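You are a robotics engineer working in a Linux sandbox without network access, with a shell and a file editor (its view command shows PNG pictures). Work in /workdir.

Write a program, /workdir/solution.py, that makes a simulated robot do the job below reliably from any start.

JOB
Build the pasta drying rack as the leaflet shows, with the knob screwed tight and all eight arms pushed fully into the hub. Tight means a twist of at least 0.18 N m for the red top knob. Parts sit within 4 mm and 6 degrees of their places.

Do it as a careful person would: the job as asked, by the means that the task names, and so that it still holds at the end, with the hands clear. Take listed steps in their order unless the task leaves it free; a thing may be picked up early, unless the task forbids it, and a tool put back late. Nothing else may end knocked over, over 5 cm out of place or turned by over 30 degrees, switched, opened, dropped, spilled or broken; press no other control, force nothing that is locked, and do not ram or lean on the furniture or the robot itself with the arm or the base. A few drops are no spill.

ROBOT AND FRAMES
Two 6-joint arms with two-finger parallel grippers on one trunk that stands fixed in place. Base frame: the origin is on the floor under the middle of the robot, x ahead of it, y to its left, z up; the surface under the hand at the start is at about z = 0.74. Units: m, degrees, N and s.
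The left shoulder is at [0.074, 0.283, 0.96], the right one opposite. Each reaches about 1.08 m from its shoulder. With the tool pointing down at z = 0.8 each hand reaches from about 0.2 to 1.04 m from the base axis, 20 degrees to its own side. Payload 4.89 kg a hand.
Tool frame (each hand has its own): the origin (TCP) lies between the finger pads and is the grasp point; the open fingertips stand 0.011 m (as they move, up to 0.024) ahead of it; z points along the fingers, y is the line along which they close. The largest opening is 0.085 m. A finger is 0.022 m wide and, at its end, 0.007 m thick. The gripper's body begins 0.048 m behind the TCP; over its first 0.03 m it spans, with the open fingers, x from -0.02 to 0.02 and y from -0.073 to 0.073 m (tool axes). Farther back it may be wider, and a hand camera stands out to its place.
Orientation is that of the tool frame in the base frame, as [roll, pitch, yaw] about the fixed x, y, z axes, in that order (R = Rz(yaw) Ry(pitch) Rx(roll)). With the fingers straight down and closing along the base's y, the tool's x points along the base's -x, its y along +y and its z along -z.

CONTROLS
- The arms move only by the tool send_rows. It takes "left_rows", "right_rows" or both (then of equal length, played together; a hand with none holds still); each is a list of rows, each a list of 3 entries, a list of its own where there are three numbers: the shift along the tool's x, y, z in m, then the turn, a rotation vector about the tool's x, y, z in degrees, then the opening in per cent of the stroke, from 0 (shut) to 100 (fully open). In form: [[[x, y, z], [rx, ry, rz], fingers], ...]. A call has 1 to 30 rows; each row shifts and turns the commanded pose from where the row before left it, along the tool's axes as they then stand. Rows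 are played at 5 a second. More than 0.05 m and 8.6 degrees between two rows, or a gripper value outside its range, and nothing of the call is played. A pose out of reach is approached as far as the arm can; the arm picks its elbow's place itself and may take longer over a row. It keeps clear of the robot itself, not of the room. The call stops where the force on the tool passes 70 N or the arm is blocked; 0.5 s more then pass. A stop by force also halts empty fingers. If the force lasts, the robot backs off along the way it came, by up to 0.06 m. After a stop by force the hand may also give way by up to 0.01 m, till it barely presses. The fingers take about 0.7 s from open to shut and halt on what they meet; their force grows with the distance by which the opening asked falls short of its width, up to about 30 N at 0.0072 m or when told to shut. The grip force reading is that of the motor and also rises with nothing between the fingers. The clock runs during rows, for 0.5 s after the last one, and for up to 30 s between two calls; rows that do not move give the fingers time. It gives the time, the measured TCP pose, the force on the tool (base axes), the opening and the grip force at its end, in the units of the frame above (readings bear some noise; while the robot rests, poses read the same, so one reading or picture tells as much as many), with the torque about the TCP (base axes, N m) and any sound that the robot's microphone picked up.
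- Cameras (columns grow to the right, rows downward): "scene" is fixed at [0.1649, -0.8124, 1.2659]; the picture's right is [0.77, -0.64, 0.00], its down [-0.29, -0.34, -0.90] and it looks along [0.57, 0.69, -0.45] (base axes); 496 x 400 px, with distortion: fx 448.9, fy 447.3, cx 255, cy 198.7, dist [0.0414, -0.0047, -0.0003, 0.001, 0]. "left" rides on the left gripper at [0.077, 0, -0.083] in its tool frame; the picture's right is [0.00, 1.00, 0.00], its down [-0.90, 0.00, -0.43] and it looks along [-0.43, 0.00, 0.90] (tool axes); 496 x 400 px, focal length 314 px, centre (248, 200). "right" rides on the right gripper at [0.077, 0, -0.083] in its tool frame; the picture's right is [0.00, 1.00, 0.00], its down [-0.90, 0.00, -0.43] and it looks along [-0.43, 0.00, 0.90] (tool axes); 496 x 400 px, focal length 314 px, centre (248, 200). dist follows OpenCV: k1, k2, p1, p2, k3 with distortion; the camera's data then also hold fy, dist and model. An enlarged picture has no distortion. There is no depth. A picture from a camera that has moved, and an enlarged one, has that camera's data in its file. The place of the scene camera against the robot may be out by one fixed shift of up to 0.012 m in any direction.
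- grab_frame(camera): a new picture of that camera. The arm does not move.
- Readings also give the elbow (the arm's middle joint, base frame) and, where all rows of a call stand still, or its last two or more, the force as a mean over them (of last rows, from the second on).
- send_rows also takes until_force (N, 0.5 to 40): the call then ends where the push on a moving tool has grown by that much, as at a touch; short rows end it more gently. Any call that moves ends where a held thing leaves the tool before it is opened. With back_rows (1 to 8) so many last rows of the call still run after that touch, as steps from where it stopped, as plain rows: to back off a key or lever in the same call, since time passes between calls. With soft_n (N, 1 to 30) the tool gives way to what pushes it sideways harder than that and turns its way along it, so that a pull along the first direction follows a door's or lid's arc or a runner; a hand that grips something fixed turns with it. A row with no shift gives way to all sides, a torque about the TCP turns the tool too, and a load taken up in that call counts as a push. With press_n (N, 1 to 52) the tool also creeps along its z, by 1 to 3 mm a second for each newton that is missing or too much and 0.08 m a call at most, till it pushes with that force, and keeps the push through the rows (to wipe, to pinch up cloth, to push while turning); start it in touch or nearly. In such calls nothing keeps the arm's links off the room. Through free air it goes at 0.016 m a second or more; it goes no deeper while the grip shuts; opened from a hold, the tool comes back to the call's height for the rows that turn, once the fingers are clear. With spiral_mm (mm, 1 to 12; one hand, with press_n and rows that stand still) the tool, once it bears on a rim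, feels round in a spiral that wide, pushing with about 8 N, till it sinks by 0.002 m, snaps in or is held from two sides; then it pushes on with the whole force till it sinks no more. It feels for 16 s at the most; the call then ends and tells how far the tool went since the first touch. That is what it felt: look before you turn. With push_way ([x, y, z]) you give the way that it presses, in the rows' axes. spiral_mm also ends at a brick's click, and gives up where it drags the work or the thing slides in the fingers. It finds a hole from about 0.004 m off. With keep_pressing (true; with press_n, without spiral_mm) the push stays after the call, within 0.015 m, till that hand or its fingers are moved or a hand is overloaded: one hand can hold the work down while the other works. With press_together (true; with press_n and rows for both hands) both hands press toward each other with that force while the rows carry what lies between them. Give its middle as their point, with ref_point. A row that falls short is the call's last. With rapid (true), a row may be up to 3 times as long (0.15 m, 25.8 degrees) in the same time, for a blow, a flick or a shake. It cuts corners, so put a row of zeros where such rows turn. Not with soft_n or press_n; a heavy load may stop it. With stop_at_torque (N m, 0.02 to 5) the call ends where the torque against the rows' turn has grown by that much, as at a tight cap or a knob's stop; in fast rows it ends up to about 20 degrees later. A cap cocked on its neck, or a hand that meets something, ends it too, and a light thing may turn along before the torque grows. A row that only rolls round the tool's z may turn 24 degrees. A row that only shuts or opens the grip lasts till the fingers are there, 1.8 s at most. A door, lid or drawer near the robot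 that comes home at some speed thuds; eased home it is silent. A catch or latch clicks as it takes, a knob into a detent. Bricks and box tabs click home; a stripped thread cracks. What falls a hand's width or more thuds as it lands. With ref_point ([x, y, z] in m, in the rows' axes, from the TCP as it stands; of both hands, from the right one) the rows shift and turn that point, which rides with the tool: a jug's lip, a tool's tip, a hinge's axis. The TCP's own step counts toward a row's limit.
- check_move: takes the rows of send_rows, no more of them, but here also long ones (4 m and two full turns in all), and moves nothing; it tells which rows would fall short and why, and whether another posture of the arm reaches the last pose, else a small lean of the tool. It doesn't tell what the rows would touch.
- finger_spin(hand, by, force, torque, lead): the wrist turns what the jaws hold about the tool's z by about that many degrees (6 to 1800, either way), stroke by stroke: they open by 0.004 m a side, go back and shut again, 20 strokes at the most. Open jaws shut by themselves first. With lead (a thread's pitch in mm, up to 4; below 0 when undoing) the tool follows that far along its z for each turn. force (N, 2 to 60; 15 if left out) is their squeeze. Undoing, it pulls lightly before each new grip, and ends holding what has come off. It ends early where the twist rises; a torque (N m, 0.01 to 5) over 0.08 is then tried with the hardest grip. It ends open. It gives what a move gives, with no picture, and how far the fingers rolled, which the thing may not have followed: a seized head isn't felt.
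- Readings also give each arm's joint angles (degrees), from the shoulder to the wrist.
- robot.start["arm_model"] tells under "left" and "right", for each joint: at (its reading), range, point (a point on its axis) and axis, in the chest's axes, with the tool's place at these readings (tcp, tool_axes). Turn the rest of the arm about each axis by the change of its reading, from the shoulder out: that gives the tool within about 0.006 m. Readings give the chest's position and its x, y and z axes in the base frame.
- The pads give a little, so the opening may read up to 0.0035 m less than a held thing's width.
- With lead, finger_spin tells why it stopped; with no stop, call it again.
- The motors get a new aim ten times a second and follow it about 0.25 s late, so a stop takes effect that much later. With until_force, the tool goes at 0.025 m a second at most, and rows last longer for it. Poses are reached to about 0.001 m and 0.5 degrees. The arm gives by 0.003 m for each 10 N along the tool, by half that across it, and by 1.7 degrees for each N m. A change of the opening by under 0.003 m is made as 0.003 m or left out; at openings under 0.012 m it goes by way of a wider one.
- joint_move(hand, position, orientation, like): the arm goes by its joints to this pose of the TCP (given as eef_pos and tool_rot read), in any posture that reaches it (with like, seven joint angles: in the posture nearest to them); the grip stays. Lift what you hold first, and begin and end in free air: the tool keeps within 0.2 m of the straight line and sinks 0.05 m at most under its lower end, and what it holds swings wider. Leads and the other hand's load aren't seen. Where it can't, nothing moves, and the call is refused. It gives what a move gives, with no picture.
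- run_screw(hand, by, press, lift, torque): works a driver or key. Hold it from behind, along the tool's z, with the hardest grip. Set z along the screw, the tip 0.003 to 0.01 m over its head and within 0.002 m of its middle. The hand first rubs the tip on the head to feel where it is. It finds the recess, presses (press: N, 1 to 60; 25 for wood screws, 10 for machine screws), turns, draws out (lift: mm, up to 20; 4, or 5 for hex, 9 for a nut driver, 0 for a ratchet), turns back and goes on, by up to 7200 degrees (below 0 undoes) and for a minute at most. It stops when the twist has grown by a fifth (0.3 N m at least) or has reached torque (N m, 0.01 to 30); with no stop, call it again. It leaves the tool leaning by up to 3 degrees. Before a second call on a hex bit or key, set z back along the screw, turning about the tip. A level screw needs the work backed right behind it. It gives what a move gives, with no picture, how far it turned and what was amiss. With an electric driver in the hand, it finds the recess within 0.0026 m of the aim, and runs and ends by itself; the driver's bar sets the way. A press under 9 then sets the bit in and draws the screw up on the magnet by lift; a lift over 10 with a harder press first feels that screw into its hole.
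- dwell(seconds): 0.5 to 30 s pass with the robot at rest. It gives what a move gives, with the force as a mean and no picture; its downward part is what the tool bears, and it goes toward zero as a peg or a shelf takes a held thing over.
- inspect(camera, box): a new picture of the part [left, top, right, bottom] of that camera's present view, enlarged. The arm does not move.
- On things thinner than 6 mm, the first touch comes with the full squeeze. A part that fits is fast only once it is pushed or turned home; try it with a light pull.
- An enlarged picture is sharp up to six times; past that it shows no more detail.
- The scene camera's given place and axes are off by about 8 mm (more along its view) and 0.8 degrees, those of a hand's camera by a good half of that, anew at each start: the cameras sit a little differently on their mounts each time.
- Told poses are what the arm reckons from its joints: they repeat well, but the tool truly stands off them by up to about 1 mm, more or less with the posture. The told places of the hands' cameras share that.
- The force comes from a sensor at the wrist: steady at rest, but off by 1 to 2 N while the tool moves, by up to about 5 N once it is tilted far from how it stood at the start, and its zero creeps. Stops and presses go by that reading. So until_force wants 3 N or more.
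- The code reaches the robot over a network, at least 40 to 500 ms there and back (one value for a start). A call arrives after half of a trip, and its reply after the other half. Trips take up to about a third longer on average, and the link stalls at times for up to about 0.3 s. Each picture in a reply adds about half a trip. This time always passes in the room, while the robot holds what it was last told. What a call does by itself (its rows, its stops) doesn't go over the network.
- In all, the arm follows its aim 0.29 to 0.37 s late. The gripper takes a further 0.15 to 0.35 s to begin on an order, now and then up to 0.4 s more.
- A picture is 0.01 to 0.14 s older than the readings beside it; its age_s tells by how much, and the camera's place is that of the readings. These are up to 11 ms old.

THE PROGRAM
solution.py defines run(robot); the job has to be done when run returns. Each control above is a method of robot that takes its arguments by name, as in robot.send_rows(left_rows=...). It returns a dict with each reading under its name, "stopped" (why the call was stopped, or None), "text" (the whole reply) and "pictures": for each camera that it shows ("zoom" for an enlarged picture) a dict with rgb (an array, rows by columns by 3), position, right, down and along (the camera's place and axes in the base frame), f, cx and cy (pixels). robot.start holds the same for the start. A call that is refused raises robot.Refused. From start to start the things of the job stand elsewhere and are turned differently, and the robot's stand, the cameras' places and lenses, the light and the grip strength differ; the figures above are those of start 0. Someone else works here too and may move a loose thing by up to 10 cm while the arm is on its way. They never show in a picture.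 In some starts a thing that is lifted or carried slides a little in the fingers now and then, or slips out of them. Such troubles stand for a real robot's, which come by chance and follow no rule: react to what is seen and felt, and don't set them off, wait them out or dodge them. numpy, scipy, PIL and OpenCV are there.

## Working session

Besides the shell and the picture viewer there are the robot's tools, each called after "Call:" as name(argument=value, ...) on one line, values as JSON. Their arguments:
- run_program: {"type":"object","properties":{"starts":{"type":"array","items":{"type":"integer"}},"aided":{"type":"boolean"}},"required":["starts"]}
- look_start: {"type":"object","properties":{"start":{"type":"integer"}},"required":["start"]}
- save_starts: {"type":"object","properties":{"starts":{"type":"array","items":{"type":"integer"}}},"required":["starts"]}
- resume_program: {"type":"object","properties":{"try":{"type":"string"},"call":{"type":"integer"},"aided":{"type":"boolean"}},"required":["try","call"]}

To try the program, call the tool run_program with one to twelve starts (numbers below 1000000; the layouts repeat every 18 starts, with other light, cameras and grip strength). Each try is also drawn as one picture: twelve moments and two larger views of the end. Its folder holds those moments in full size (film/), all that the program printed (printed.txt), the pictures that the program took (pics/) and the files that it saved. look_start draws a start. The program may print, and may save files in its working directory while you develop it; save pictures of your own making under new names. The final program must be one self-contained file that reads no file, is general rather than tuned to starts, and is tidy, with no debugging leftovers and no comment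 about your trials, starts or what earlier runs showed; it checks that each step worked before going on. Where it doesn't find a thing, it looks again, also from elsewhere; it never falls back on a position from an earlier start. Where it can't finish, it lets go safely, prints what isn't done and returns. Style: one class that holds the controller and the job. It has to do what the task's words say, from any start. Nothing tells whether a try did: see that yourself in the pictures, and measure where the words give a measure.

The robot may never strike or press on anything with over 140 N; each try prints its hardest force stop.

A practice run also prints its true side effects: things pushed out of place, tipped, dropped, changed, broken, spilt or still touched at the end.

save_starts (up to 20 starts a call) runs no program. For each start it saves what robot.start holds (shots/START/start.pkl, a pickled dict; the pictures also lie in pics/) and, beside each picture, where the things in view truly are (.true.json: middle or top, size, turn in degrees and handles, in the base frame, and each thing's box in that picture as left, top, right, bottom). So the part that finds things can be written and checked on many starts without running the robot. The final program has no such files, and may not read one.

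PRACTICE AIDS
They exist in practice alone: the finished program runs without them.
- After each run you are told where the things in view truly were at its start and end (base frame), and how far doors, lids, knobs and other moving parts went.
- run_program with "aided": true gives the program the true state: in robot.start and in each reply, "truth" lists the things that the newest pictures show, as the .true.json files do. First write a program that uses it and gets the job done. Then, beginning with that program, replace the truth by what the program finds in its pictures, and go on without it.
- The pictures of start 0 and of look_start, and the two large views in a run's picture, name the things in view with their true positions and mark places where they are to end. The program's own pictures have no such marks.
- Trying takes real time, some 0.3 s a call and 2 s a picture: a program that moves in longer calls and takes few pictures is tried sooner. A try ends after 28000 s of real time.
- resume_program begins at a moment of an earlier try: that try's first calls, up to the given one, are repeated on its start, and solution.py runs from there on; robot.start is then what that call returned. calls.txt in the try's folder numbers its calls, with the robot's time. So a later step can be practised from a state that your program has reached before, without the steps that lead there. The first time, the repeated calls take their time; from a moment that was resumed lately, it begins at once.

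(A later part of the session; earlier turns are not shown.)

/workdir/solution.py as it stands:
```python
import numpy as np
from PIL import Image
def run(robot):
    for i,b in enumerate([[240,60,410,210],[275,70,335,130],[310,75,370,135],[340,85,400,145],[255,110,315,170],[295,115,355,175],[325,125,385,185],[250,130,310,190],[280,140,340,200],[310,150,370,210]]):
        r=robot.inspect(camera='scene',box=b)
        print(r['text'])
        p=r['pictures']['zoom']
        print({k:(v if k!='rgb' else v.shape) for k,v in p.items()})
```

View /workdir/m.png

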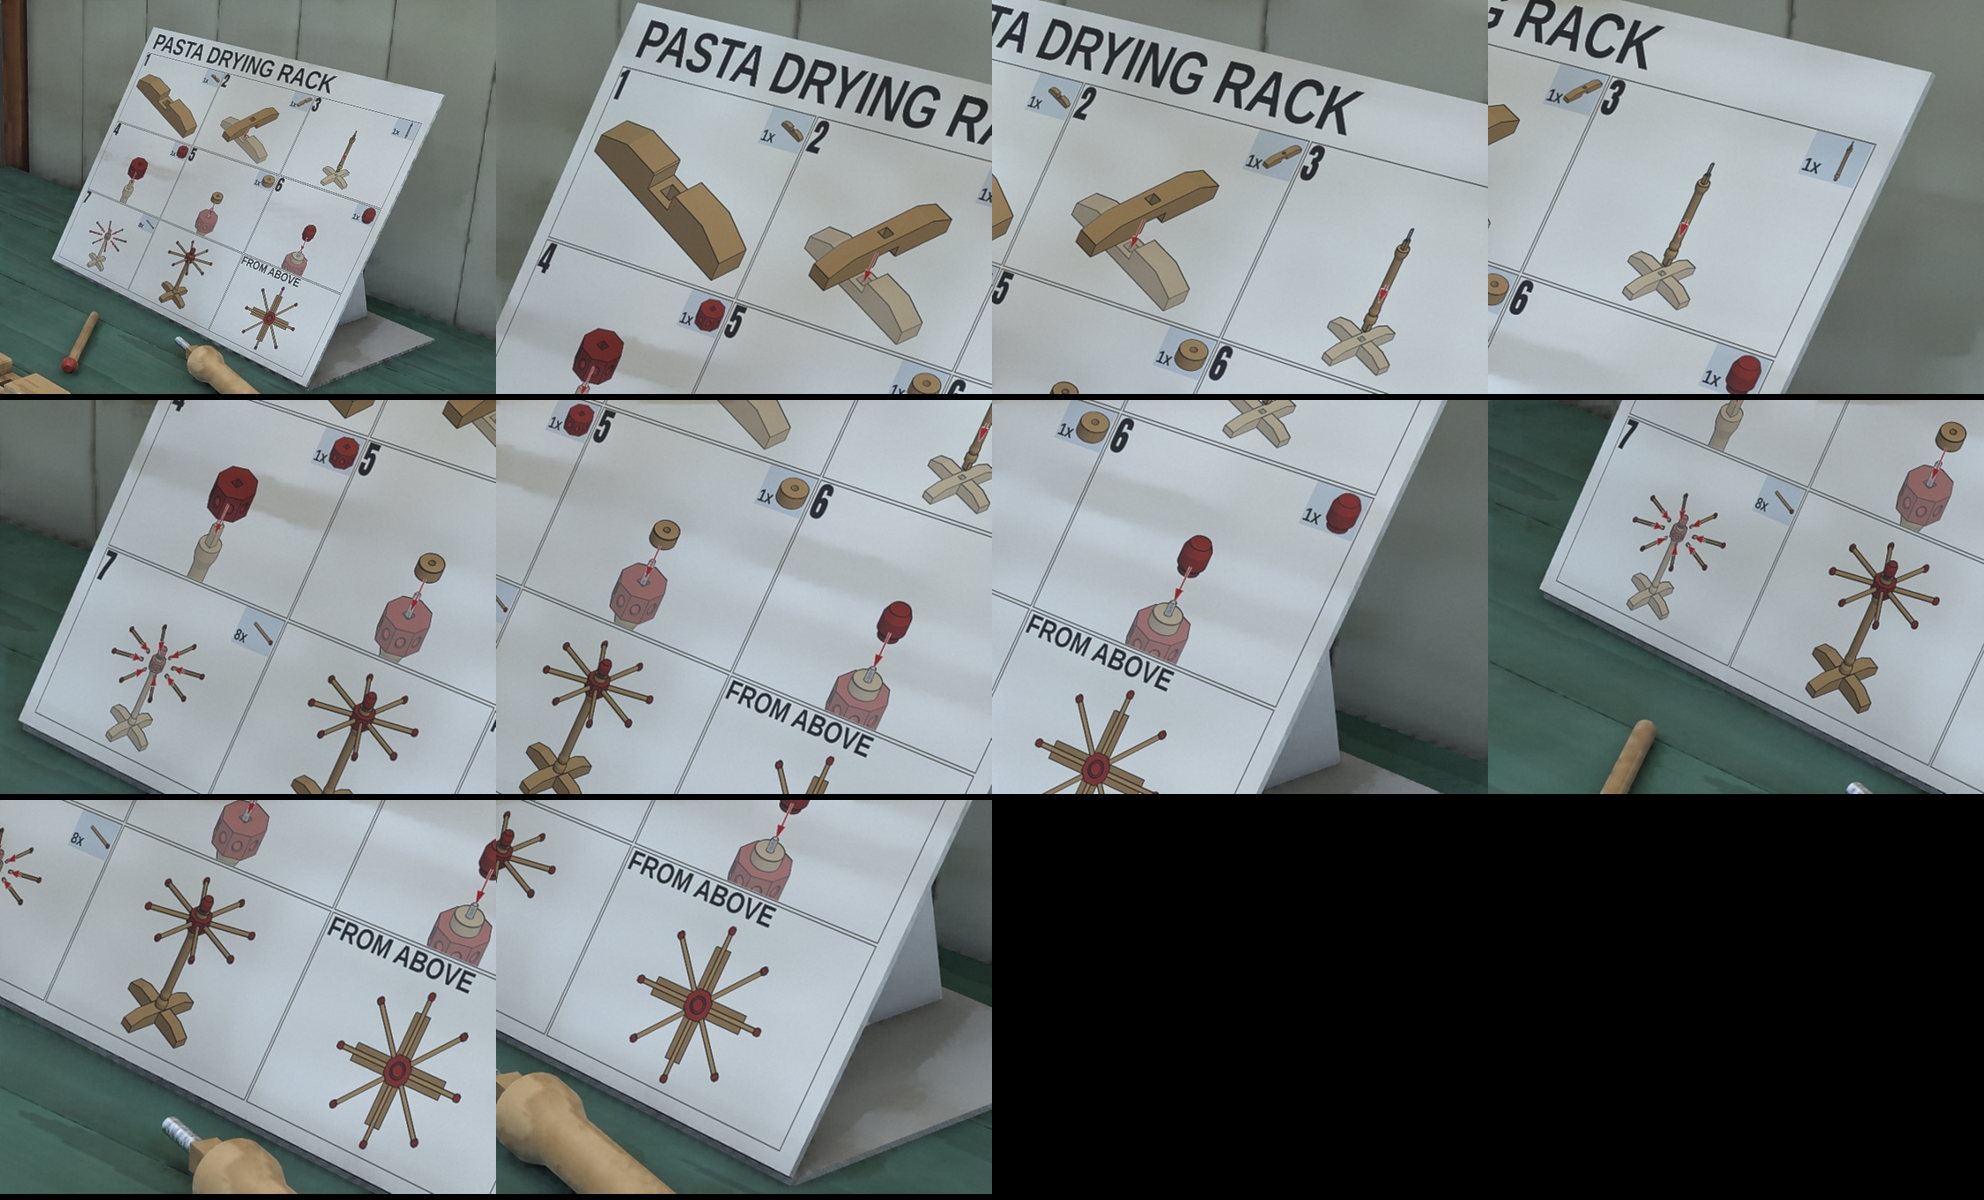

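View /workdir/runs/002_start0/film.png

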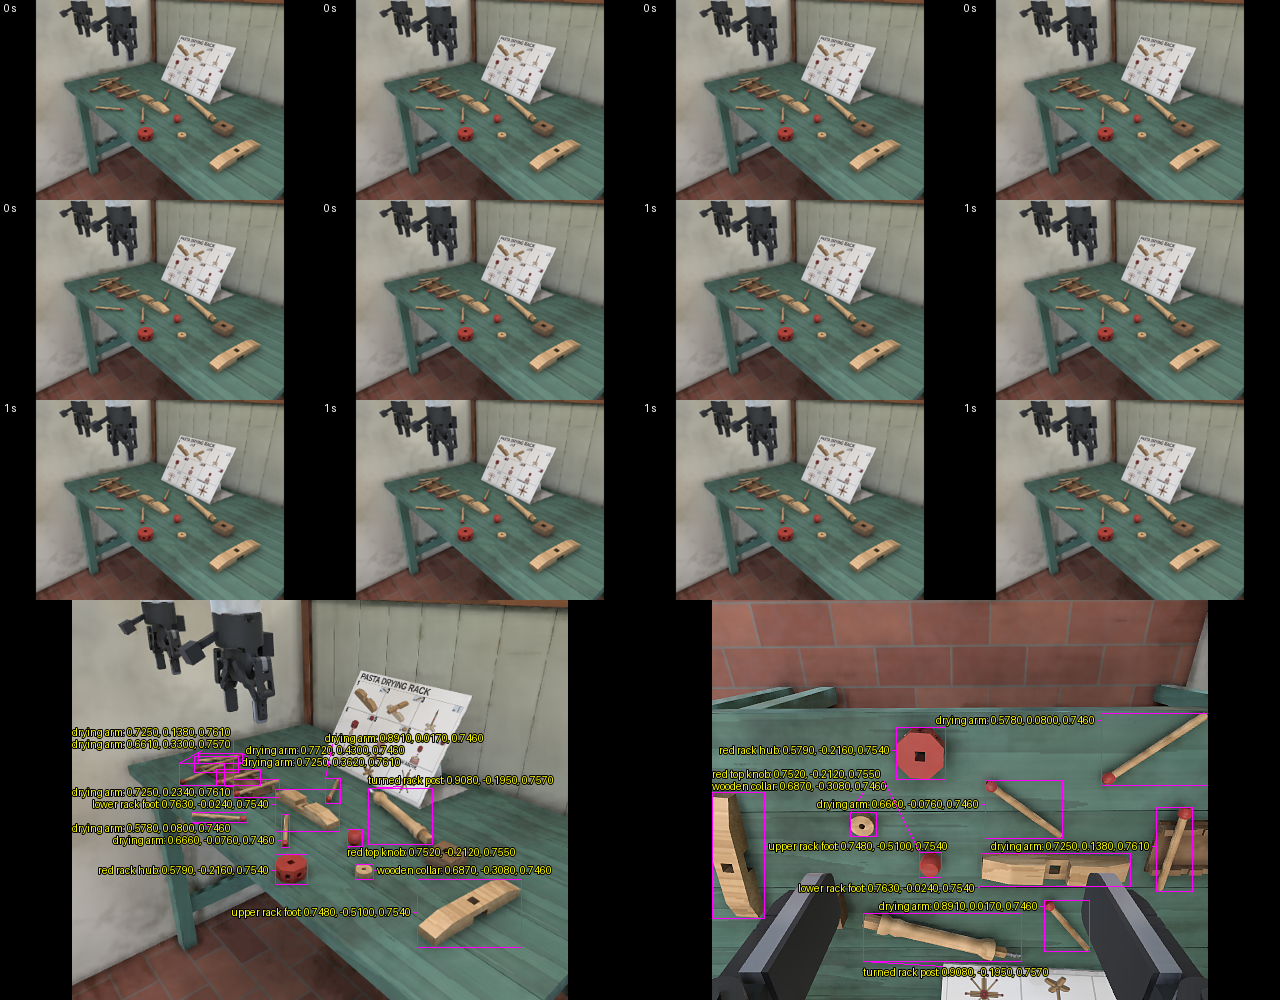

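```bash
cd /workdir; ls -la runs/002_start0/film; python3 - <<'E'
import pickle,json
for s in range(18):
    d=pickle.load(open(f'shots/{s}/start.pkl','rb'))
    print(s,d['left_eef_pos'],d['left_tool_rot'],d['right_eef_pos'],d['right_tool_rot'],d['chest position'],d['chest axes'][0],d['arm_model']['left']['point'][0],d['pictures']['scene']['position'],d['pictures']['left']['f'],d['pictures']['right']['f'])
import glob
names=set()
for f in glob.glob('shots/*/pics/*.true.json'):
    for t in json.load(open(f))['things']:
        names.add((t['name'],tuple(t['size']),tuple(t.keys())))
for n in names: print(n)
E
```

```text
total 3080
drwxr-xr-x 2 agent agent   4096 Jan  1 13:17 .
drwxr-xr-x 4 agent agent   4096 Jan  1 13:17 ..
-rw-r--r-- 1 agent agent 258854 Jan  1  1970 00_0s.png
-rw-r--r-- 1 agent agent 258854 Jan  1  1970 01_0s.png
-rw-r--r-- 1 agent agent 258854 Jan  1  1970 02_0s.png
-rw-r--r-- 1 agent agent 258854 Jan  1  1970 03_0s.png
-rw-r--r-- 1 agent agent 258854 Jan  1  1970 04_0s.png
-rw-r--r-- 1 agent agent 258854 Jan  1  1970 05_0s.png
-rw-r--r-- 1 agent agent 258827 Jan  1  1970 06_1s.png
-rw-r--r-- 1 agent agent 258827 Jan  1  1970 07_1s.png
-rw-r--r-- 1 agent agent 258827 Jan  1  1970 08_1s.png
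-rw-r--r-- 1 agent agent 258827 Jan  1  1970 09_1s.png
-rw-r--r-- 1 agent agent 258827 Jan  1  1970 10_1s.png
-rw-r--r-- 1 agent agent 258827 Jan  1  1970 11_1s.png
0 [0.6155, 0.342, 1.059] [-180.0, 0.0, -180.0] [0.5361, -0.1643, 1.0666] [180.0, 0.1, -180.0] [0.0001, -0.0002, 0.9599] [1.0, 0.0, 0.0] [0.06, 0.42, 0.0] [ 0.1649 -0.8124  1.2659] 313.5 313.5
1 [0.667, 0.2702, 1.0204] [-180.0, 0.0, 180.0] [0.6651, -0.3358, 1.0522] [-179.9, 0.0, -179.9] [-0.0002, -0.0, 0.9602] [1.0, 0.0004, 0.0] [0.06, 0.42, 0.0] [-0.0608 -0.6811  1.2965] 313.5 313.5
2 [0.5996, 0.2651, 0.9966] [180.0, 0.1, -179.9] [0.6658, -0.327, 1.069] [-180.0, 0.0, -180.0] [-0.0001, -0.0001, 0.9602] [1.0, 0.0004, 0.0] [0.06, 0.42, 0.0] [ 0.1302 -0.928   1.0861] 313.5 313.5
3 [0.546, 0.2781, 1.0855] [180.0, 0.1, -179.9] [0.5306, -0.1813, 1.0661] [180.0, 0.0, 180.0] [0.0001, -0.0, 0.96] [1.0, 0.0, 0.0] [0.06, 0.42, 0.0] [ 0.0582 -0.6349  1.1027] 313.5 313.5
4 [0.5406, 0.1485, 1.007] [-180.0, 0.0, 180.0] [0.5294, -0.2754, 1.0059] [180.0, 0.0, 179.9] [0.0, -0.0002, 0.9599] [1.0, 0.0, 0.0] [0.06, 0.42, 0.0] [-0.0529 -1.1178  1.2884] 313.5 313.5
5 [0.545, 0.131, 1.0782] [-180.0, 0.1, 179.9] [0.6321, -0.355, 1.0331] [-179.8, 0.2, -179.9] [0.0001, -0.0001, 0.96] [1.0, 0.0, 0.0] [0.06, 0.42, 0.0] [ 0.3147 -0.9937  1.2817] 313.5 313.5
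6 [0.6238, 0.3432, 1.0244] [180.0, 0.0, 180.0] [0.5858, -0.2011, 1.03] [-180.0, 0.0, -180.0] [0.0, 0.0001, 0.9599] [1.0, 0.0, 0.0] [0.06, 0.42, 0.0] [ 0.0514 -0.7456  1.1339] 313.5 313.5
7 [0.7156, 0.3364, 1.0172] [180.0, 0.0, -180.0] [0.5561, -0.2364, 1.0058] [-180.0, 0.0, 180.0] [-0.0001, -0.0001, 0.96] [1.0, 0.0, 0.0] [0.06, 0.42, 0.0] [ 0.2832 -0.8521  1.1413] 313.5 313.5
8 [0.5578, 0.2827, 1.0406] [180.0, 0.0, -179.9] [0.6713, -0.3346, 1.07] [-180.0, 0.0, 180.0] [0.0001, -0.0001, 0.96] [1.0, 0.0004, 0.0] [0.06, 0.42, 0.0] [ 0.0481 -0.7622  1.257 ] 313.5 313.5
9 [0.529, 0.1857, 1.0448] [180.0, 0.0, 180.0] [0.5289, -0.1855, 1.0692] [-179.9, 0.0, 180.0] [0.0001, 0.0001, 0.9601] [1.0, 0.0, 0.0] [0.06, 0.42, 0.0] [-0.1396 -1.041   1.3658] 313.5 313.5
10 [0.5001, 0.3656, 1.0158] [180.0, 0.0, -180.0] [0.5963, -0.1387, 1.0106] [-180.0, 0.1, -180.0] [-0.0001, -0.0002, 0.9599] [1.0, 0.0, 0.0] [0.06, 0.42, 0.0] [-0.0351 -0.6128  1.2105] 313.5 313.5
11 [0.5558, 0.3078, 1.0158] [-180.0, -0.2, 179.9] [0.5493, -0.2304, 1.0438] [180.0, 0.0, -180.0] [0.0001, 0.0, 0.9601] [1.0, 0.0, 0.0] [0.06, 0.42, 0.0] [ 0.4575 -0.9998  1.1516] 313.5 313.5
12 [0.5942, 0.4674, 1.0462] [180.0, 0.0, 179.9] [0.5776, -0.1758, 1.0074] [180.0, 0.0, -179.9] [0.0, 0.0001, 0.9597] [1.0, 0.0004, 0.0] [0.06, 0.42, 0.0] [ 0.1782 -0.8152  1.291 ] 313.5 313.5
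13 [0.4876, 0.3442, 1.0814] [179.9, 0.0, -180.0] [0.5474, -0.1216, 1.0364] [-180.0, 0.0, 180.0] [-0.0002, 0.0, 0.9599] [1.0, 0.0, 0.0] [0.06, 0.42, 0.0] [ 0.1427 -1.0682  1.4351] 313.5 313.5
14 [0.4965, 0.2588, 1.0621] [-179.9, 0.0, 179.9] [0.5928, -0.2521, 1.0765] [-180.0, 0.0, -180.0] [0.0001, -0.0001, 0.96] [1.0, 0.0, 0.0] [0.06, 0.42, 0.0] [ 0.2409 -0.8687  1.129 ] 313.5 313.5
15 [0.6744, 0.4248, 1.0508] [180.0, -0.1, -179.8] [0.6289, -0.1872, 1.0526] [180.0, 0.0, -180.0] [-0.0, -0.0002, 0.96] [1.0, 0.0, 0.0] [0.06, 0.42, 0.0] [ 0.4562 -0.7746  1.1884] 313.5 313.5
16 [0.6304, 0.3551, 1.079] [180.0, 0.0, 180.0] [0.5283, -0.1874, 1.056] [180.0, 0.0, -180.0] [-0.0002, 0.0001, 0.9599] [1.0, 0.0, 0.0] [0.06, 0.42, 0.0] [-0.1591 -0.9463  1.4414] 313.5 313.5
17 [0.5827, 0.3295, 1.0743] [180.0, -0.1, -180.0] [0.5096, -0.2339, 1.0482] [180.0, 0.1, -179.9] [-0.0002, 0.0001, 0.9601] [1.0, 0.0, 0.0] [0.06, 0.42, 0.0] [ 0.1355 -0.9326  1.2214] 313.5 313.5
('turned rack post', (0.034, 0.034, 0.279), ('name', 'centre', 'size', 'yaw', 'tilt', 'foot_top_z', 'box'))
('red rack hub', (0.058, 0.058, 0.028), ('name', 'centre', 'size', 'yaw', 'tilt', 'foot_top_z', 'box'))
('drying arm', (0.14, 0.016, 0.016), ('name', 'centre', 'size', 'yaw', 'tilt', 'foot_top_z', 'box'))
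('upper rack foot', (0.036, 0.22, 0.028), ('name', 'centre', 'size', 'yaw', 'tilt', 'foot_top_z'))
('red top knob', (0.032, 0.032, 0.031), ('name', 'centre', 'size', 'yaw', 'tilt', 'foot_top_z'))
('wooden collar', (0.034, 0.034, 0.012), ('name', 'centre', 'size', 'yaw', 'tilt', 'foot_top_z'))
('leaflet', (0.42, 0.193, 0.265), ('name', 'centre', 'size', 'yaw', 'tilt', 'foot_top_z', 'box'))
('turned rack post', (0.034, 0.034, 0.279), ('name', 'centre', 'size', 'yaw', 'tilt', 'foot_top_z'))
('lower rack foot', (0.22, 0.036, 0.028), ('name', 'centre', 'size', 'yaw', 'tilt', 'foot_top_z'))
('red top knob', (0.032, 0.032, 0.031), ('name', 'centre', 'size', 'yaw', 'tilt', 'foot_top_z', 'box'))
('wooden collar', (0.034, 0.034, 0.012), ('name', 'centre', 'size', 'yaw', 'tilt', 'foot_top_z', 'box'))
('upper rack foot', (0.036, 0.22, 0.028), ('name', 'centre', 'size', 'yaw', 'tilt', 'foot_top_z', 'box'))
('drying arm', (0.14, 0.016, 0.016), ('name', 'centre', 'size', 'yaw', 'tilt', 'foot_top_z'))
('lower rack foot', (0.22, 0.036, 0.028), ('name', 'centre', 'size', 'yaw', 'tilt', 'foot_top_z', 'box'))
('red rack hub', (0.058, 0.058, 0.028), ('name', 'centre', 'size', 'yaw', 'tilt', 'foot_top_z'))
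```

```bash
mkdir -p /workdir/dev; cd /workdir; cat > dev/base0.py <<'E'
import numpy as np, time, pickle
from scipy.spatial.transform import Rotation as Rot
def rpy(a): return Rot.from_euler('xyz',a,degrees=True).as_matrix()
def Rz(d): return Rot.from_euler('z',d,degrees=True).as_matrix()
def Ry(d): return Rot.from_euler('y',d,degrees=True).as_matrix()
def Rx(d): return Rot.from_euler('x',d,degrees=True).as_matrix()
DOWN=np.diag([-1.,1,-1])
class B:
    def __init__(s,robot):
        s.r=robot; s.last=robot.start; s.grip={'left':100,'right':100}; s.log=[]
    def pose(s,h): return np.array(s.last[h+'_eef_pos']),rpy(s.last[h+'_tool_rot'])
    def rows(s,h,p,R,g=None,step=0.045,ang=8,n=None):
        p0,R0=s.pose(h)
        g=s.grip[h] if g is None else g
        rv=Rot.from_matrix(R0.T@R).as_rotvec(degrees=True)
        n=n or int(max(1,np.ceil(np.linalg.norm(p-p0)/step),np.ceil(np.linalg.norm(rv)/ang)))
        out=[];Rc=R0
        for i in range(n):
            out.append([list(map(float,Rc.T@(p-p0)/n)),list(map(float,rv/n)),g])
            Rc=Rc@Rot.from_rotvec(rv/n,degrees=True).as_matrix()
        return out
    def go(s,h,p,R,g=None,v=False,step=0.045,ang=8,n=None,**k):
        p=np.array(p,float)
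        rows=s.rows(h,p,R,g,step,ang,n)
        if g is not None: s.grip[h]=g
        t=time.time()
        for i in range(0,len(rows),30):
            s.last=s.r.send_rows(**{h+'_rows':rows[i:i+30]},**k)
        q,Q=s.pose(h)
        print('go',h,np.round(p,4),'err',np.round((q-p)*1000,1),np.round(Rot.from_matrix(R.T@Q).as_rotvec(degrees=True),2),'F',s.last[h+'_wrist_force'],s.last['stopped'],list(s.last.get('pictures',{})),round(time.time()-t,1))
        if v: print(s.last['text'])
        return s.last
    def cam_pose(s,target,R,dist):
        # TCP such that camera axis hits target at dist
        a=R@np.array([-0.43,0,0.903]); c=np.array(target)-a*dist
        return c-R@np.array([0.077,0,-0.083])
    def zoom(s,h,z,c=(248,200)):
        w,hh=248/z,200/z
        r=s.r.inspect(camera=h,box=[int(c[0]-w),int(c[1]-hh),int(c[0]+w),int(c[1]+hh)])
        return r['pictures']['zoom']
E
cat > dev/e1.py <<'E'
def run(robot):
    b=B(robot)
    Rv=DOWN@Ry(25.5)  # camera straight down
    print(Rv@np.array([-0.43,0,0.903]))
    first=True
    for nm,t,z,yaw in [('hub',[0.579,-0.216,0.768],3,0),('collar',[0.687,-0.308,0.752],5,0),('knob',[0.752,-0.212,0.77],5,0),('low',[0.763,-0.024,0.768],1.2,0),('low',[0.763,-0.024,0.768],4,0),('up',[0.748,-0.51,0.768],4,0),('arm',[0.666,-0.076,0.746],1.8,0)]:
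        R=Rz(yaw)@Rv
        b.go('right',b.cam_pose(t,R,0.2),R,v=first)
        if first: print(b.last.keys())
        first=False
        p=b.zoom('right',z)
        print({k:(v if k!='rgb' else v.shape) for k,v in p.items()})
    r=robot.check_move(right_rows=[[[0,0,-0.1],[0,0,170],100],[[0,0,-0.6],[0,0,0],100]])
    print(r)
    r=robot.dwell(seconds=0.5); print(r)
    r=robot.grab_frame(camera='right'); print(r['text'],r.keys())
E
cat dev/base0.py dev/e1.py > solution.py
```

```text
(no output)
```

Call:
run_program(starts=[0], aided=true)

```text
start 0: the program ran to its end; ended at 15 s after 17 calls; force stops 0; side effects: none; picture: runs/003_start0/film.png
truly, at the start (base frame, m): lower rack foot middle [0.763, -0.024, 0.754], turned -92.0 degrees; upper rack foot middle [0.748, -0.51, 0.754], turned 85.0 degrees; turned rack post middle [0.908, -0.195, 0.757], turned 162.0 degrees; red rack hub middle [0.579, -0.216, 0.754], turned -94.0 degrees; wooden collar middle [0.687, -0.308, 0.746], turned 136.0 degrees; drying arm middle [0.725, 0.362, 0.761], turned 180.0 degrees; drying arm middle [0.772, 0.43, 0.746], turned -23.0 degrees; drying arm middle [0.578, 0.08, 0.746], turned -52.0 degrees; drying arm middle [0.891, 0.017, 0.746], turned -143.0 degrees; drying arm middle [0.725, 0.234, 0.761], turned 180.0 degrees; drying arm middle [0.666, -0.076, 0.746], turned -127.0 degrees; drying arm middle [0.661, 0.33, 0.757], turned -179.0 degrees; drying arm middle [0.725, 0.138, 0.761], turned 180.0 degrees; red top knob middle [0.752, -0.212, 0.755], turned 79.0 degrees
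truly, at the end (base frame, m): lower rack foot middle [0.763, -0.024, 0.754], turned -92.0 degrees; upper rack foot middle [0.748, -0.51, 0.754], turned 85.0 degrees; turned rack post middle [0.908, -0.195, 0.757], turned 162.0 degrees; red rack hub middle [0.579, -0.216, 0.754], turned -94.0 degrees; wooden collar middle [0.687, -0.308, 0.746], turned 136.0 degrees; drying arm middle [0.725, 0.362, 0.761], turned 180.0 degrees; drying arm middle [0.772, 0.43, 0.746], turned -23.0 degrees; drying arm middle [0.578, 0.08, 0.746], turned -52.0 degrees; drying arm middle [0.891, 0.017, 0.746], turned -143.0 degrees; drying arm middle [0.725, 0.234, 0.761], turned 180.0 degrees; drying arm middle [0.666, -0.076, 0.746], turned -127.0 degrees; drying arm middle [0.661, 0.33, 0.757], turned -179.0 degrees; drying arm middle [0.725, 0.138, 0.761], turned 180.0 degrees; red top knob middle [0.752, -0.212, 0.755], turned 79.0 degrees; leaflet middle [1.099, 0.002, 0.873], turned -94.0 degrees
51, 'right_gripper_force': 0.1, 'right_joint angles': [15.4, 54.0, 0.0, 52.8, 81.9, 83.4, 13.9], 'right_elbow': [0.3901, -0.3219, 1.21], 'chest position': [0.0001, -0.0002, 0.9599], 'chest axes': [[1.0, 0.0, 0.0], [0.0, 1.0, 0.0], [0.0, 0.0, 1.0]], 'truth': [{'name': 'lower rack foot', 'centre': [0.763, -0.024, 0.754], 'size': [0.22, 0.036, 0.028], 'yaw': -92.0, 'tilt': 0, 'foot_top_z': [0.74, 0.768]}, {'name': 'upper rack foot', 'centre': [0.748, -0.51, 0.754], 'size': [0.036, 0.22, 0.028], 'yaw': 85.0, 'tilt': 0, 'foot_top_z': [0.74, 0.768]}, {'name': 'turned rack post', 'centre': [0.908, -0.195, 0.757], 'size': [0.034, 0.034, 0.279], 'yaw': 162.0, 'tilt': 90, 'foot_top_z': [0.739, 0.774]}, {'name': 'red rack hub', 'centre': [0.579, -0.216, 0.754], 'size': [0.058, 0.058, 0.028], 'yaw':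 -94.0, 'tilt': 0, 'foot_top_z': [0.74, 0.768]}, {'name': 'wooden collar', 'centre': [0.687, -0.308, 0.746], 'size': [0.034, 0.034, 0.012], 'yaw': 136.0, 'tilt': 0, 'foot_top_z': [0.74, 0.752]}, {'name': 'drying arm', 'centre': [0.725, 0.362, 0.761], 'size': [0.14, 0.016, 0.016], 'yaw': 180.0, 'tilt': 0, 'foot_top_z': [0.753, 0.769]}, {'name': 'drying arm', 'centre': [0.772, 0.43, 0.746], 'size': [0.14, 0.016, 0.016], 'yaw': -23.0, 'tilt': 15, 'foot_top_z': [0.735, 0.757]}, {'name': 'drying arm', 'centre': [0.578, 0.08, 0.746], 'size': [0.14, 0.016, 0.016], 'yaw': -52.0, 'tilt': 15, 'foot_top_z': [0.735, 0.757]}, {'name': 'drying arm', 'centre': [0.891, 0.017, 0.746], 'size': [0.14, 0.016, 0.016], 'yaw': -143.0, 'tilt': 15, 'foot_top_z': [0.735, 0.757]}, {'name': 'drying arm', 'centre': [0.725, 0.234, 0.761], 'size': [0.14, 0.016, 0.016], 'yaw': 180.0, 'tilt': 0, 'foot_top_z': [0.753, 0.769]}, {'name': 'drying arm', 'centre': [0.666, -0.076, 0.746], 'size': [0.14, 0.016, 0.016], 'yaw': -127.0, 'tilt': 15, 'foot_top_z': [0.735, 0.757]}, {'name': 'drying arm', 'centre': [0.661, 0.33, 0.757], 'size': [0.14, 0.016, 0.016], 'yaw': -179.0, 'tilt': 8, 'foot_top_z': [0.739, 0.775]}, {'name': 'drying arm', 'centre': [0.725, 0.138, 0.761], 'size': [0.14, 0.016, 0.016], 'yaw': 180.0, 'tilt': 0, 'foot_top_z': [0.753, 0.769]}, {'name': 'red top knob', 'centre': [0.752, -0.212, 0.755], 'size': [0.032, 0.032, 0.031], 'yaw': 79.0, 'tilt': 0, 'foot_top_z': [0.74, 0.771]}, {'name': 'leaflet', 'centre': [1.099, 0.002, 0.873], 'size': [0.42, 0.193, 0.265], 'yaw': -94.0, 'tilt': 0, 'foot_top_z': [0.74, 1.005]}], 'pictures': {}}
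taken dict_keys(['stopped', 'text', 'taken', 'truth', 'pictures'])
```

```bash
cd /workdir; cut -c1-700 runs/003_start0/printed.txt; cat runs/003_start0/calls.txt; ls runs/003_start0/pics/*.png; cat > dev/mont.py <<'E'
import sys,glob
from PIL import Image,ImageDraw
def mont(fs,out,cols=4,scale=1):
    ims=[Image.open(f).convert('RGB') for f in fs]
    w,h=int(496*scale),int(400*scale)
    cols=min(cols,len(ims))
    W=Image.new('RGB',(w*cols,h*((len(ims)+cols-1)//cols)))
    for i,(f,im) in enumerate(zip(fs,ims)):
        k=min(w/im.width,h/im.height)
        im=im.resize((int(im.width*k),int(im.height*k)),Image.LANCZOS)
        ImageDraw.Draw(im).text((3,3),f.split('/')[-1],fill=(255,255,0))
        W.paste(im,(w*(i%cols),h*(i//cols)))
    W.save(out)
if __name__=='__main__':
    cols=int(sys.argv[1]); scale=float(sys.argv[2])
    mont(sys.argv[3:],'/workdir/m.png',cols,scale)
E
python3 dev/mont.py 4 1 runs/003_start0/pics/*zoom.png
```

```text
[-6.39848147e-04  0.00000000e+00 -1.00015428e+00]
go right [ 0.6129 -0.216   0.86  ] err [-0.6  0.2  0. ] [-0.06  0.2  -0.09] F [0.3, -0.3, -0.3] None [] 1.2
time_s: 1.9
left_eef_pos: [0.6156, 0.342, 1.059]
left_tool_rot: [-180.0, 0.0, -180.0]
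left_wrist_force: [-0.4, -0.3, 0.3]
left_torque: [0.04, -0.06, 0.0]
left_opening: 0.0851
left_gripper_force: 0.1
left_joint angles: [-5.8, 8.2, 0.0, 93.5, 101.8, 90.0, -5.8]
left_elbow: [0.121, 0.4189, 1.3809]
right_eef_pos: [0.6123, -0.2158, 0.86]
right_tool_rot: [179.9, -25.7, -179.9]
right_wrist_force: [0.3, -0.3, -0.3]
right_torque: [0.03, 0.04, -0.05]
right_opening: 0.0851
right_gripper_force: 0.2
right_joint angles: [6.0, 34.5, 0.0, 84.3, 93.3, 87.3, 5.3]
right_elbow: [0.2989, -0.3879, 1.3099]
right joints allow a turn about the tool's z of: [170.0, -180.0]
chest position: [0.0002, -0.0003, 0.9599]
chest axes: [[1.0, 0.0, -0.0001], [0.0, 1.0, 0.0001], [0.0001, -0.0001, 1.0]]
dict_keys(['stopped', 'text', 'time_s', 'left_eef_pos', 'left_tool_rot', 'left_wrist_force', 'left_torque', 'left_opening', 'left_gripper_force', 'left_joint angles', 'left_elbow', 'right_eef_pos', 'right_tool_rot', 'right_wrist_force', 'right_torque', 'right_opening', 'right_gripper_force', 'right_joint angles', 'right_elbow', "right joints allow a turn about the tool's z of", 'chest position', 'chest axes', 'truth', 'pictures'])
{'position': array([ 0.5791, -0.2154,  0.9667]), 'right': array([-8.e-04,  1.e+00,  6.e-04]), 'down': array([ 1.0e+00,  8.0e-04, -3.8e-03]), 'along': array([-3.8e-03,  6.0e-04, -1.0e+00]), 'f': 942.4, 'cx': 249.5, 'cy': 201.5, 'age_s': 0.043, 'rgb': (400, 496, 3)}
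go right [ 0.7209 -0.308   0.844 ] err [ 0.1 -0.7 -0.3] [-0.  0.  0.] F [-0.1, -0.3, -0.1] None [] 1.0
{'position': array([ 0.6875, -0.3081,  0.9506]), 'right': array([ 0.001,  1.   , -0.002]), 'down': array([ 1.   , -0.001,  0.   ]), 'along': array([ 0.   , -0.002, -1.   ]), 'f': 1567.4, 'cx': 250.5, 'cy': 200.0, 'age_s': 0.033, 'rgb': (400, 496, 3)}
go right [ 0.7859 -0.212   0.862 ] err [-0.2  0.5  0.6] [ 0.2 -0.2  0. ] F [0.6, -1.0, -0.4] None [] 1.0
{'position': array([ 0.7518, -0.2104,  0.9694]), 'right': array([ 0.    ,  1.    , -0.0036]), 'down': array([1.0e+00, 1.0e-04, 1.9e-03]), 'along': array([ 0.0019, -0.0036, -1.    ]), 'f': 1567.4, 'cx': 250.5, 'cy': 200.0, 'age_s': 0.034, 'rgb': (400, 496, 3)}
go right [ 0.7969 -0.024   0.86  ] err [ -4.4 -56.3   0.7] [ 0.1 -0.3  0. ] F [0.6, -0.8, 0.4] None [] 1.1
{'position': array([ 0.7582, -0.0794,  0.9674]), 'right': array([ 2.e-04,  1.e+00, -6.e-04]), 'down': array([ 1.0e+00, -2.0e-04,  4.9e-03]), 'along': array([ 4.9e-03, -6.0e-04, -1.0e+00]), 'f': 376.5, 'cx': 248.6, 'cy': 200.6, 'age_s': 0.034, 'rgb': (400, 496, 3)}
go right [ 0.7969 -0.024   0.86  ] err [ -5.7 -48.6   0. ] [-0.41 -0.5  -0.18] F [0.6, -0.7, -0.3] None [] 0.7
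{'position': array([ 0.7567, -0.0728,  0.9663]), 'right': array([3.0e-04, 1.0e+00, 7.6e-03]), 'down': array([ 1.0e+00, -4.0e-04,  8.5e-03]), 'along': array([ 0.0086,  0.0076, -0.9999]), 'f': 1253.9, 'cx': 248.0, 'cy': 200.0, 'age_s': 0.034, 'rgb': (400, 496, 3)}
go right [ 0.7819 -0.51    0.86  ] err [-1.9  0.5  1.1] [-0.14 -0.2   0.09] F [0.7, -0.1, 0.1] None [] 1.9
{'position': array([ 0.7459, -0.5092,  0.9673]), 'right': array([2.6e-03, 1.0e+00, 4.0e-04]), 'down': array([ 1.    , -0.0026,  0.0034]), 'along': array([ 3.3e-03,  4.0e-04, -1.0e+00]), 'f': 1253.9, 'cx': 248.0, 'cy': 200.0, 'age_s': 0.038, 'rgb': (400, 496, 3)}
go right [ 0.6999 -0.076   0.838 ] err [ 0.8  0.  -1.6] [ 0.1  0.1 -0. ] F [0.3, -1.0, -1.0] None [] 1.7
{'position': array([ 0.6671, -0.0748,  0.9435]), 'right': array([-0.0011,  1.    , -0.0022]), 'down': array([ 1.    ,  0.0011, -0.0032]), 'along': array([-0.0032, -0.0022, -1.    ]), 'f': 562.3, 'cx': 248.9, 'cy': 200.9, 'age_s': 0.028, 'rgb': (400, 496, 3)}
{'stopped': None, 'text': 'right hand would fall short: row 1, 2 (row 1: joint 6 at its end (1 is at the shoulder); short by 0.004 m and 8.0 degrees; no clear posture reaches the last pose from here)', 'right hand would fall short': 'row 1, 2 (row 1: joint 6 at its end (1 is at the shoulder); short by 0.004 m and 8.0 degrees; no clear posture reaches the last pose from here)', 'truth': [{'name': 'lower rack foot', 'centre': [0.763, -0.024, 0.754], 'size': [0.22, 0.036, 0.028], 'yaw': -92.0, 'tilt': 0, 'foot_top_z': [0.74, 0.768]}, {'name': 'upper rack foot', 'centre': [0.748, -0.51, 0.754], 'size': [0.036, 0.22, 0.028], 'yaw': 85.0, 'tilt': 0, 'foot_top_z': [0.74, 0.768]}, {'name': 'turned r
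{'stopped': None, 'text': 'time_s: 14.5\nleft_eef_pos: [0.6155, 0.3422, 1.059]\nleft_tool_rot: [-180.0, 0.0, -180.0]\nleft_wrist_force: [-0.9, 0.2, 0.1]\nleft_mean force: [-0.87, 0.19, 0.31]\nleft_torque: [-0.03, -0.13, 0.0]\nleft_opening: 0.0851\nleft_gripper_force: 0.1\nleft_joint angles: [-5.9, 8.2, 0.0, 93.5, 101.8, 90.0, -5.8]\nleft_elbow: [0.121, 0.4189, 1.3809]\nright_eef_pos: [0.7006, -0.0762, 0.8365]\nright_tool_rot: [-180.0, -25.7, -179.9]\nright_wrist_force: [0.1, -0.5, 0.0]\nright_mean force: [0.15, -0.63, -0.11]\nright_torque: [0.06, -0.01, -0.05]\nright_opening: 0.0851\nright_gripper_force: 0.1\nright_joint angles: [15.4, 54.0, 0.0, 52.8, 81.9, 83.4, 13.9]\nright_elbow: [0.3901
taken dict_keys(['stopped', 'text', 'taken', 'truth', 'pictures'])
1 1.9 s send_rows
2 2.0 s inspect
3 3.5 s send_rows
4 3.6 s inspect
5 5.0 s send_rows
6 5.1 s inspect
7 6.6 s send_rows
8 6.7 s inspect
9 7.6 s send_rows
10 7.7 s inspect
11 10.5 s send_rows
12 10.5 s inspect
13 13.3 s send_rows
14 13.3 s inspect
15 13.4 s check_move
16 14.5 s dwell
17 14.5 s grab_frame
runs/003_start0/pics/000_left.png
runs/003_start0/pics/000_right.png
runs/003_start0/pics/000_scene.png
runs/003_start0/pics/002_zoom.png
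runs/003_start0/pics/004_zoom.png
runs/003_start0/pics/007_zoom.png
runs/003_start0/pics/009_zoom.png
runs/003_start0/pics/011_zoom.png
runs/003_start0/pics/014_zoom.png
runs/003_start0/pics/016_zoom.png
runs/003_start0/pics/019_right.png
```

View /workdir/m.png

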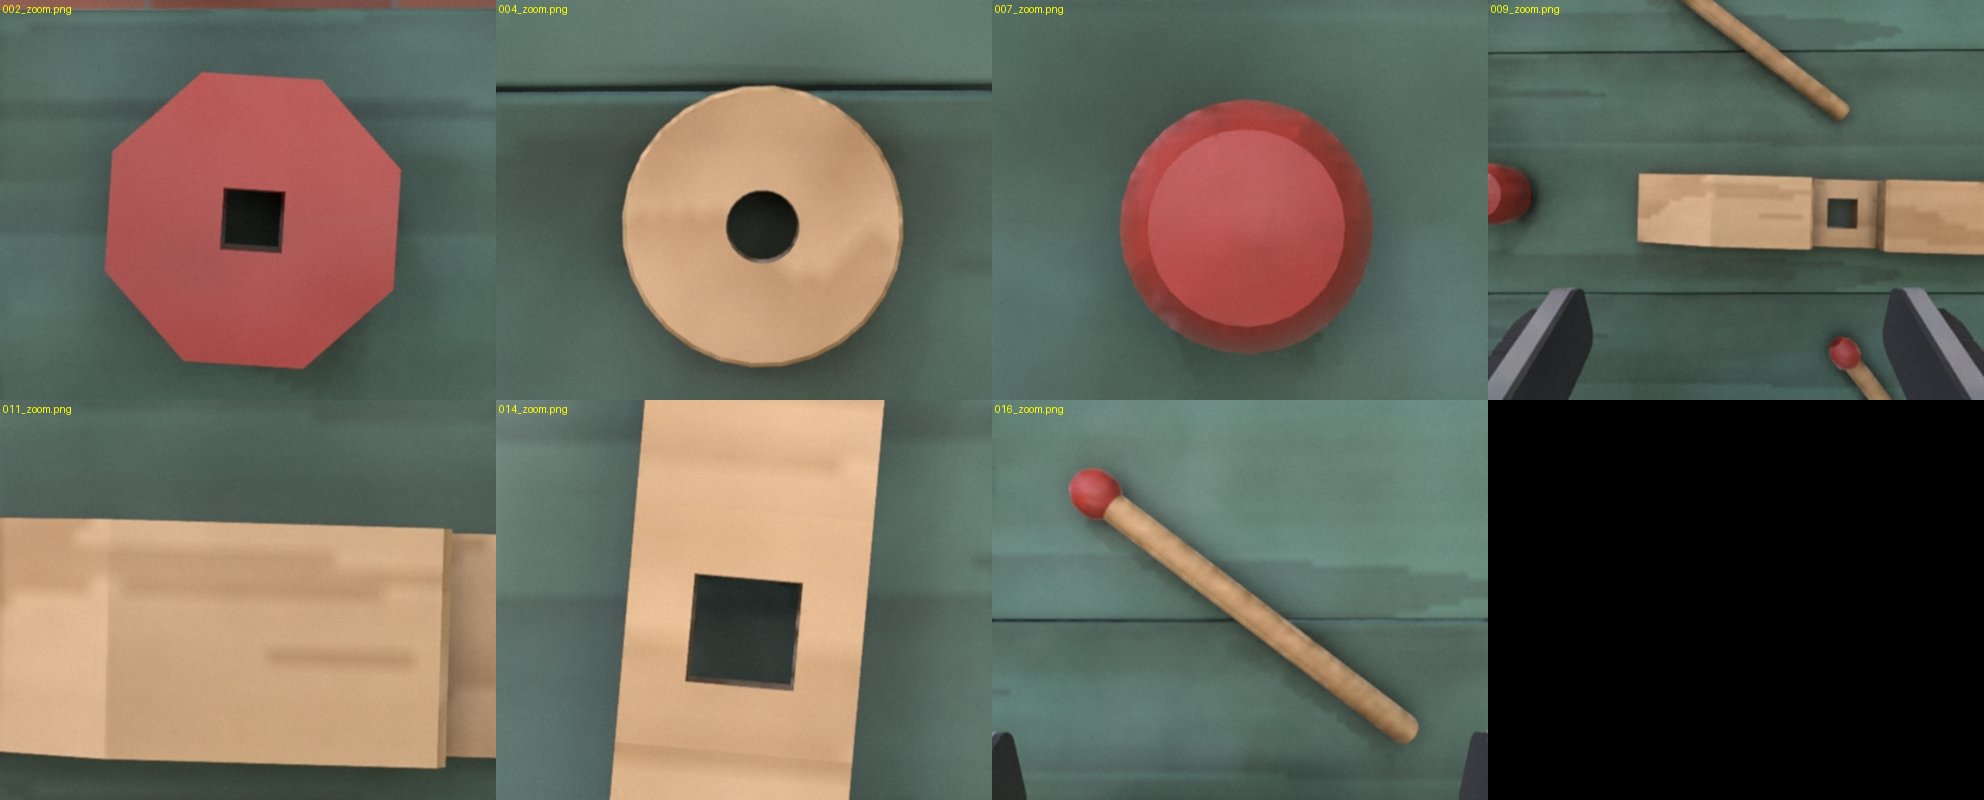

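```bash
cd /workdir; cat > dev/kin.py <<'E'
import numpy as np
Z=np.array([0,0,1.]); BASE=np.array([0.06,-0.42,0.96]); M=np.diag([1.,-1,1])
def fk(h,q):
    q1,q2,_,q4,q5,q6,q7=np.radians(q)
    u=np.array([np.cos(q1),np.sin(q1),0]); v=np.cross(Z,u)
    E=BASE+0.007*v+0.425*(np.sin(q2)*u+np.cos(q2)*Z)
    W1=E+0.392*(np.sin(q2+q4)*u+np.cos(q2+q4)*Z); W2=W1+0.127*v
    f=q2+q4-q5; a=np.cos(f)*u-np.sin(f)*Z; d=-np.cos(f)*Z-np.sin(f)*u
    W3=W2+0.1*a; tz=np.sin(q6)*d+np.cos(q6)*v
    tx=-np.cos(q7)*a-np.sin(q7)*np.cross(tz,a)
    R=np.c_[tx,np.cross(tz,tx),tz]; p=W3+0.242*tz
    if h=='left': return M@p,M@R@M
    return p,R
def ik(h,p,R,flip=1):
    if h=='left': p,R=M@p,M@R@M
    tz=R[:,2]; W=p-0.242*tz-BASE; r=np.hypot(W[0],W[1])
    if r<0.14: return None
    q1=np.arctan2(W[1],W[0])-np.arcsin(0.134/r)
    u=np.array([np.cos(q1),np.sin(q1),0]); v=np.cross(Z,u)
    q6=flip*np.arccos(np.clip(tz@v,-1,1)); d=(tz-np.cos(q6)*v)/np.sin(q6)
    f=np.arctan2(-d@u,-d[2]); a=np.cos(f)*u-np.sin(f)*Z
    w=W-0.1*a; x,z=w@u,w[2]; c=(x*x+z*z-0.425**2-0.392**2)/(2*0.425*0.392)
    if abs(c)>1: return None
    q4=np.arccos(c); q2=np.arctan2(x,z)-np.arctan2(0.392*np.sin(q4),0.425+0.392*c)
    q7=np.arctan2(-R[:,0]@np.cross(tz,a),-R[:,0]@a)
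    q=np.degrees([q1,q2,0,q4,q2+q4-f,q6,q7]); q[4]=(q[4]+76)%360-76
    return q
E
cat > dev/e2.py <<'E'
def run(robot):
    b=B(robot)
    def view(h,t,yaw,tilt,dist,z,tag):
        R=Rz(yaw)@DOWN@Ry(tilt); p=b.cam_pose(t,R,dist)
        q=ik(h,p,R)
        if q is None or q[3]<12: print('unreach',tag,yaw,tilt); return
        b.go(h,p,R); b.last=robot.dwell(seconds=0.5)
        pic=b.zoom(h,z); b.log.append((tag,h,pic,{k:v for k,v in b.last.items() if k not in('pictures','text')}))
        pp,RR=fk(h,b.last[h+'_joint angles']); print(tag,'fk err',np.round((pp-b.pose(h)[0])*1000,1),np.round(q-b.last[h+'_joint angles'],1))
    hub=[0.579,-0.216,0.76]
    for yaw,tilt,dist in [(0,0,0.18),(60,0,0.18),(120,0,0.18),(60,25,0.18),(0,25,0.18),(-60,0,0.18),(-120,0,0.18),(-60,-20,0.2),(0,-25,0.2),(0,0,0.33),(90,0,0.33),(-90,0,0.33),(0,25,0.33)]:
        view('right',hub,yaw,tilt,dist,dist/0.058,'hub')
    view('right',[0.752,-0.212,0.756],0,-35,0.25,6,'knob')
    view('right',[0.752,-0.212,0.756],0,0,0.2,6,'knob')
    view('right',[0.687,-0.308,0.746],0,-35,0.25,6,'collar')
    a=np.array([np.cos(np.radians(72)),np.sin(np.radians(72)),0]); c=np.array([0.908,-0.195,0.757])
    for s in (-0.105,0,0.105):
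        view('right',c+s*a,-18,-10,0.2,2.8,'post')
    view('right',c,-18,-10,0.25,1.1,'post')
    view('right',c+0.12*a,-80,-10,0.2,4,'post')
    view('right',c-0.12*a,40,-10,0.2,4,'post')
    view('right',[0.748,-0.51,0.754],85,-35,0.25,1.4,'up')
    view('right',[0.748,-0.51,0.754],85,-35,0.25,5,'up')
    view('right',[0.748,-0.51,0.754],85,10,0.25,1.4,'up')
    view('right',[0.763,-0.024,0.754],0,-35,0.25,1.4,'low')
    view('right',[0.763,-0.024,0.754],0,-35,0.25,5,'low')
    view('right',[0.763,-0.024,0.754],0,0,0.2,4,'low')
    a=np.array([np.cos(np.radians(-127)),np.sin(np.radians(-127)),0]); c=np.array([0.666,-0.076,0.746])
    view('right',c+0.06*a,-37,20,0.15,6,'arm')
    view('right',c-0.06*a,-37,20,0.15,6,'arm')
    view('right',c-0.06*a,-127,-10,0.17,6,'arm')
    view('right',c,-37,20,0.15,1.5,'arm')
    b.go('right',[0.6,-0.1,1.05],DOWN)
    for yaw in (0,90):
        b.go('left',[0.62,0.25,0.92],Rz(yaw)@DOWN,g=100 if yaw==0 else 12)
        view('right',[0.62,0.25,1.0],90,-60,0.42,1.5,'hand')
    b.go('right',[0.6,-0.1,1.05],DOWN)
    pickle.dump(b.log,open('log.pkl','wb'))
E
cat dev/base0.py dev/kin.py dev/e2.py > solution.py; python3 - <<'E'
import sys; sys.path.insert(0,'/workdir/dev')
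from kin import *
for h,q in (('right',[13.87, 5.18, 0.0, 95.81, 101.07, 89.98, 13.88]),('left',[-5.84, 8.23, 0.0, 93.52, 101.78, 89.99, -5.82])):
    p,R=fk(h,q); print(p,R.round(3),ik(h,p,R))
E
```

```text
[ 0.53611239 -0.16432711  1.0666742 ] [[-1.     0.     0.001]
 [ 0.     1.     0.001]
 [-0.001  0.001 -1.   ]] [ 13.87   5.18   0.    95.81 101.07  89.98  13.88]
[0.61556168 0.34208222 1.05884793] [[-1.    -0.     0.001]
 [-0.     1.    -0.   ]
 [-0.001 -0.    -1.   ]] [ -5.84   8.23   0.    93.52 101.78  89.99  -5.82]
```

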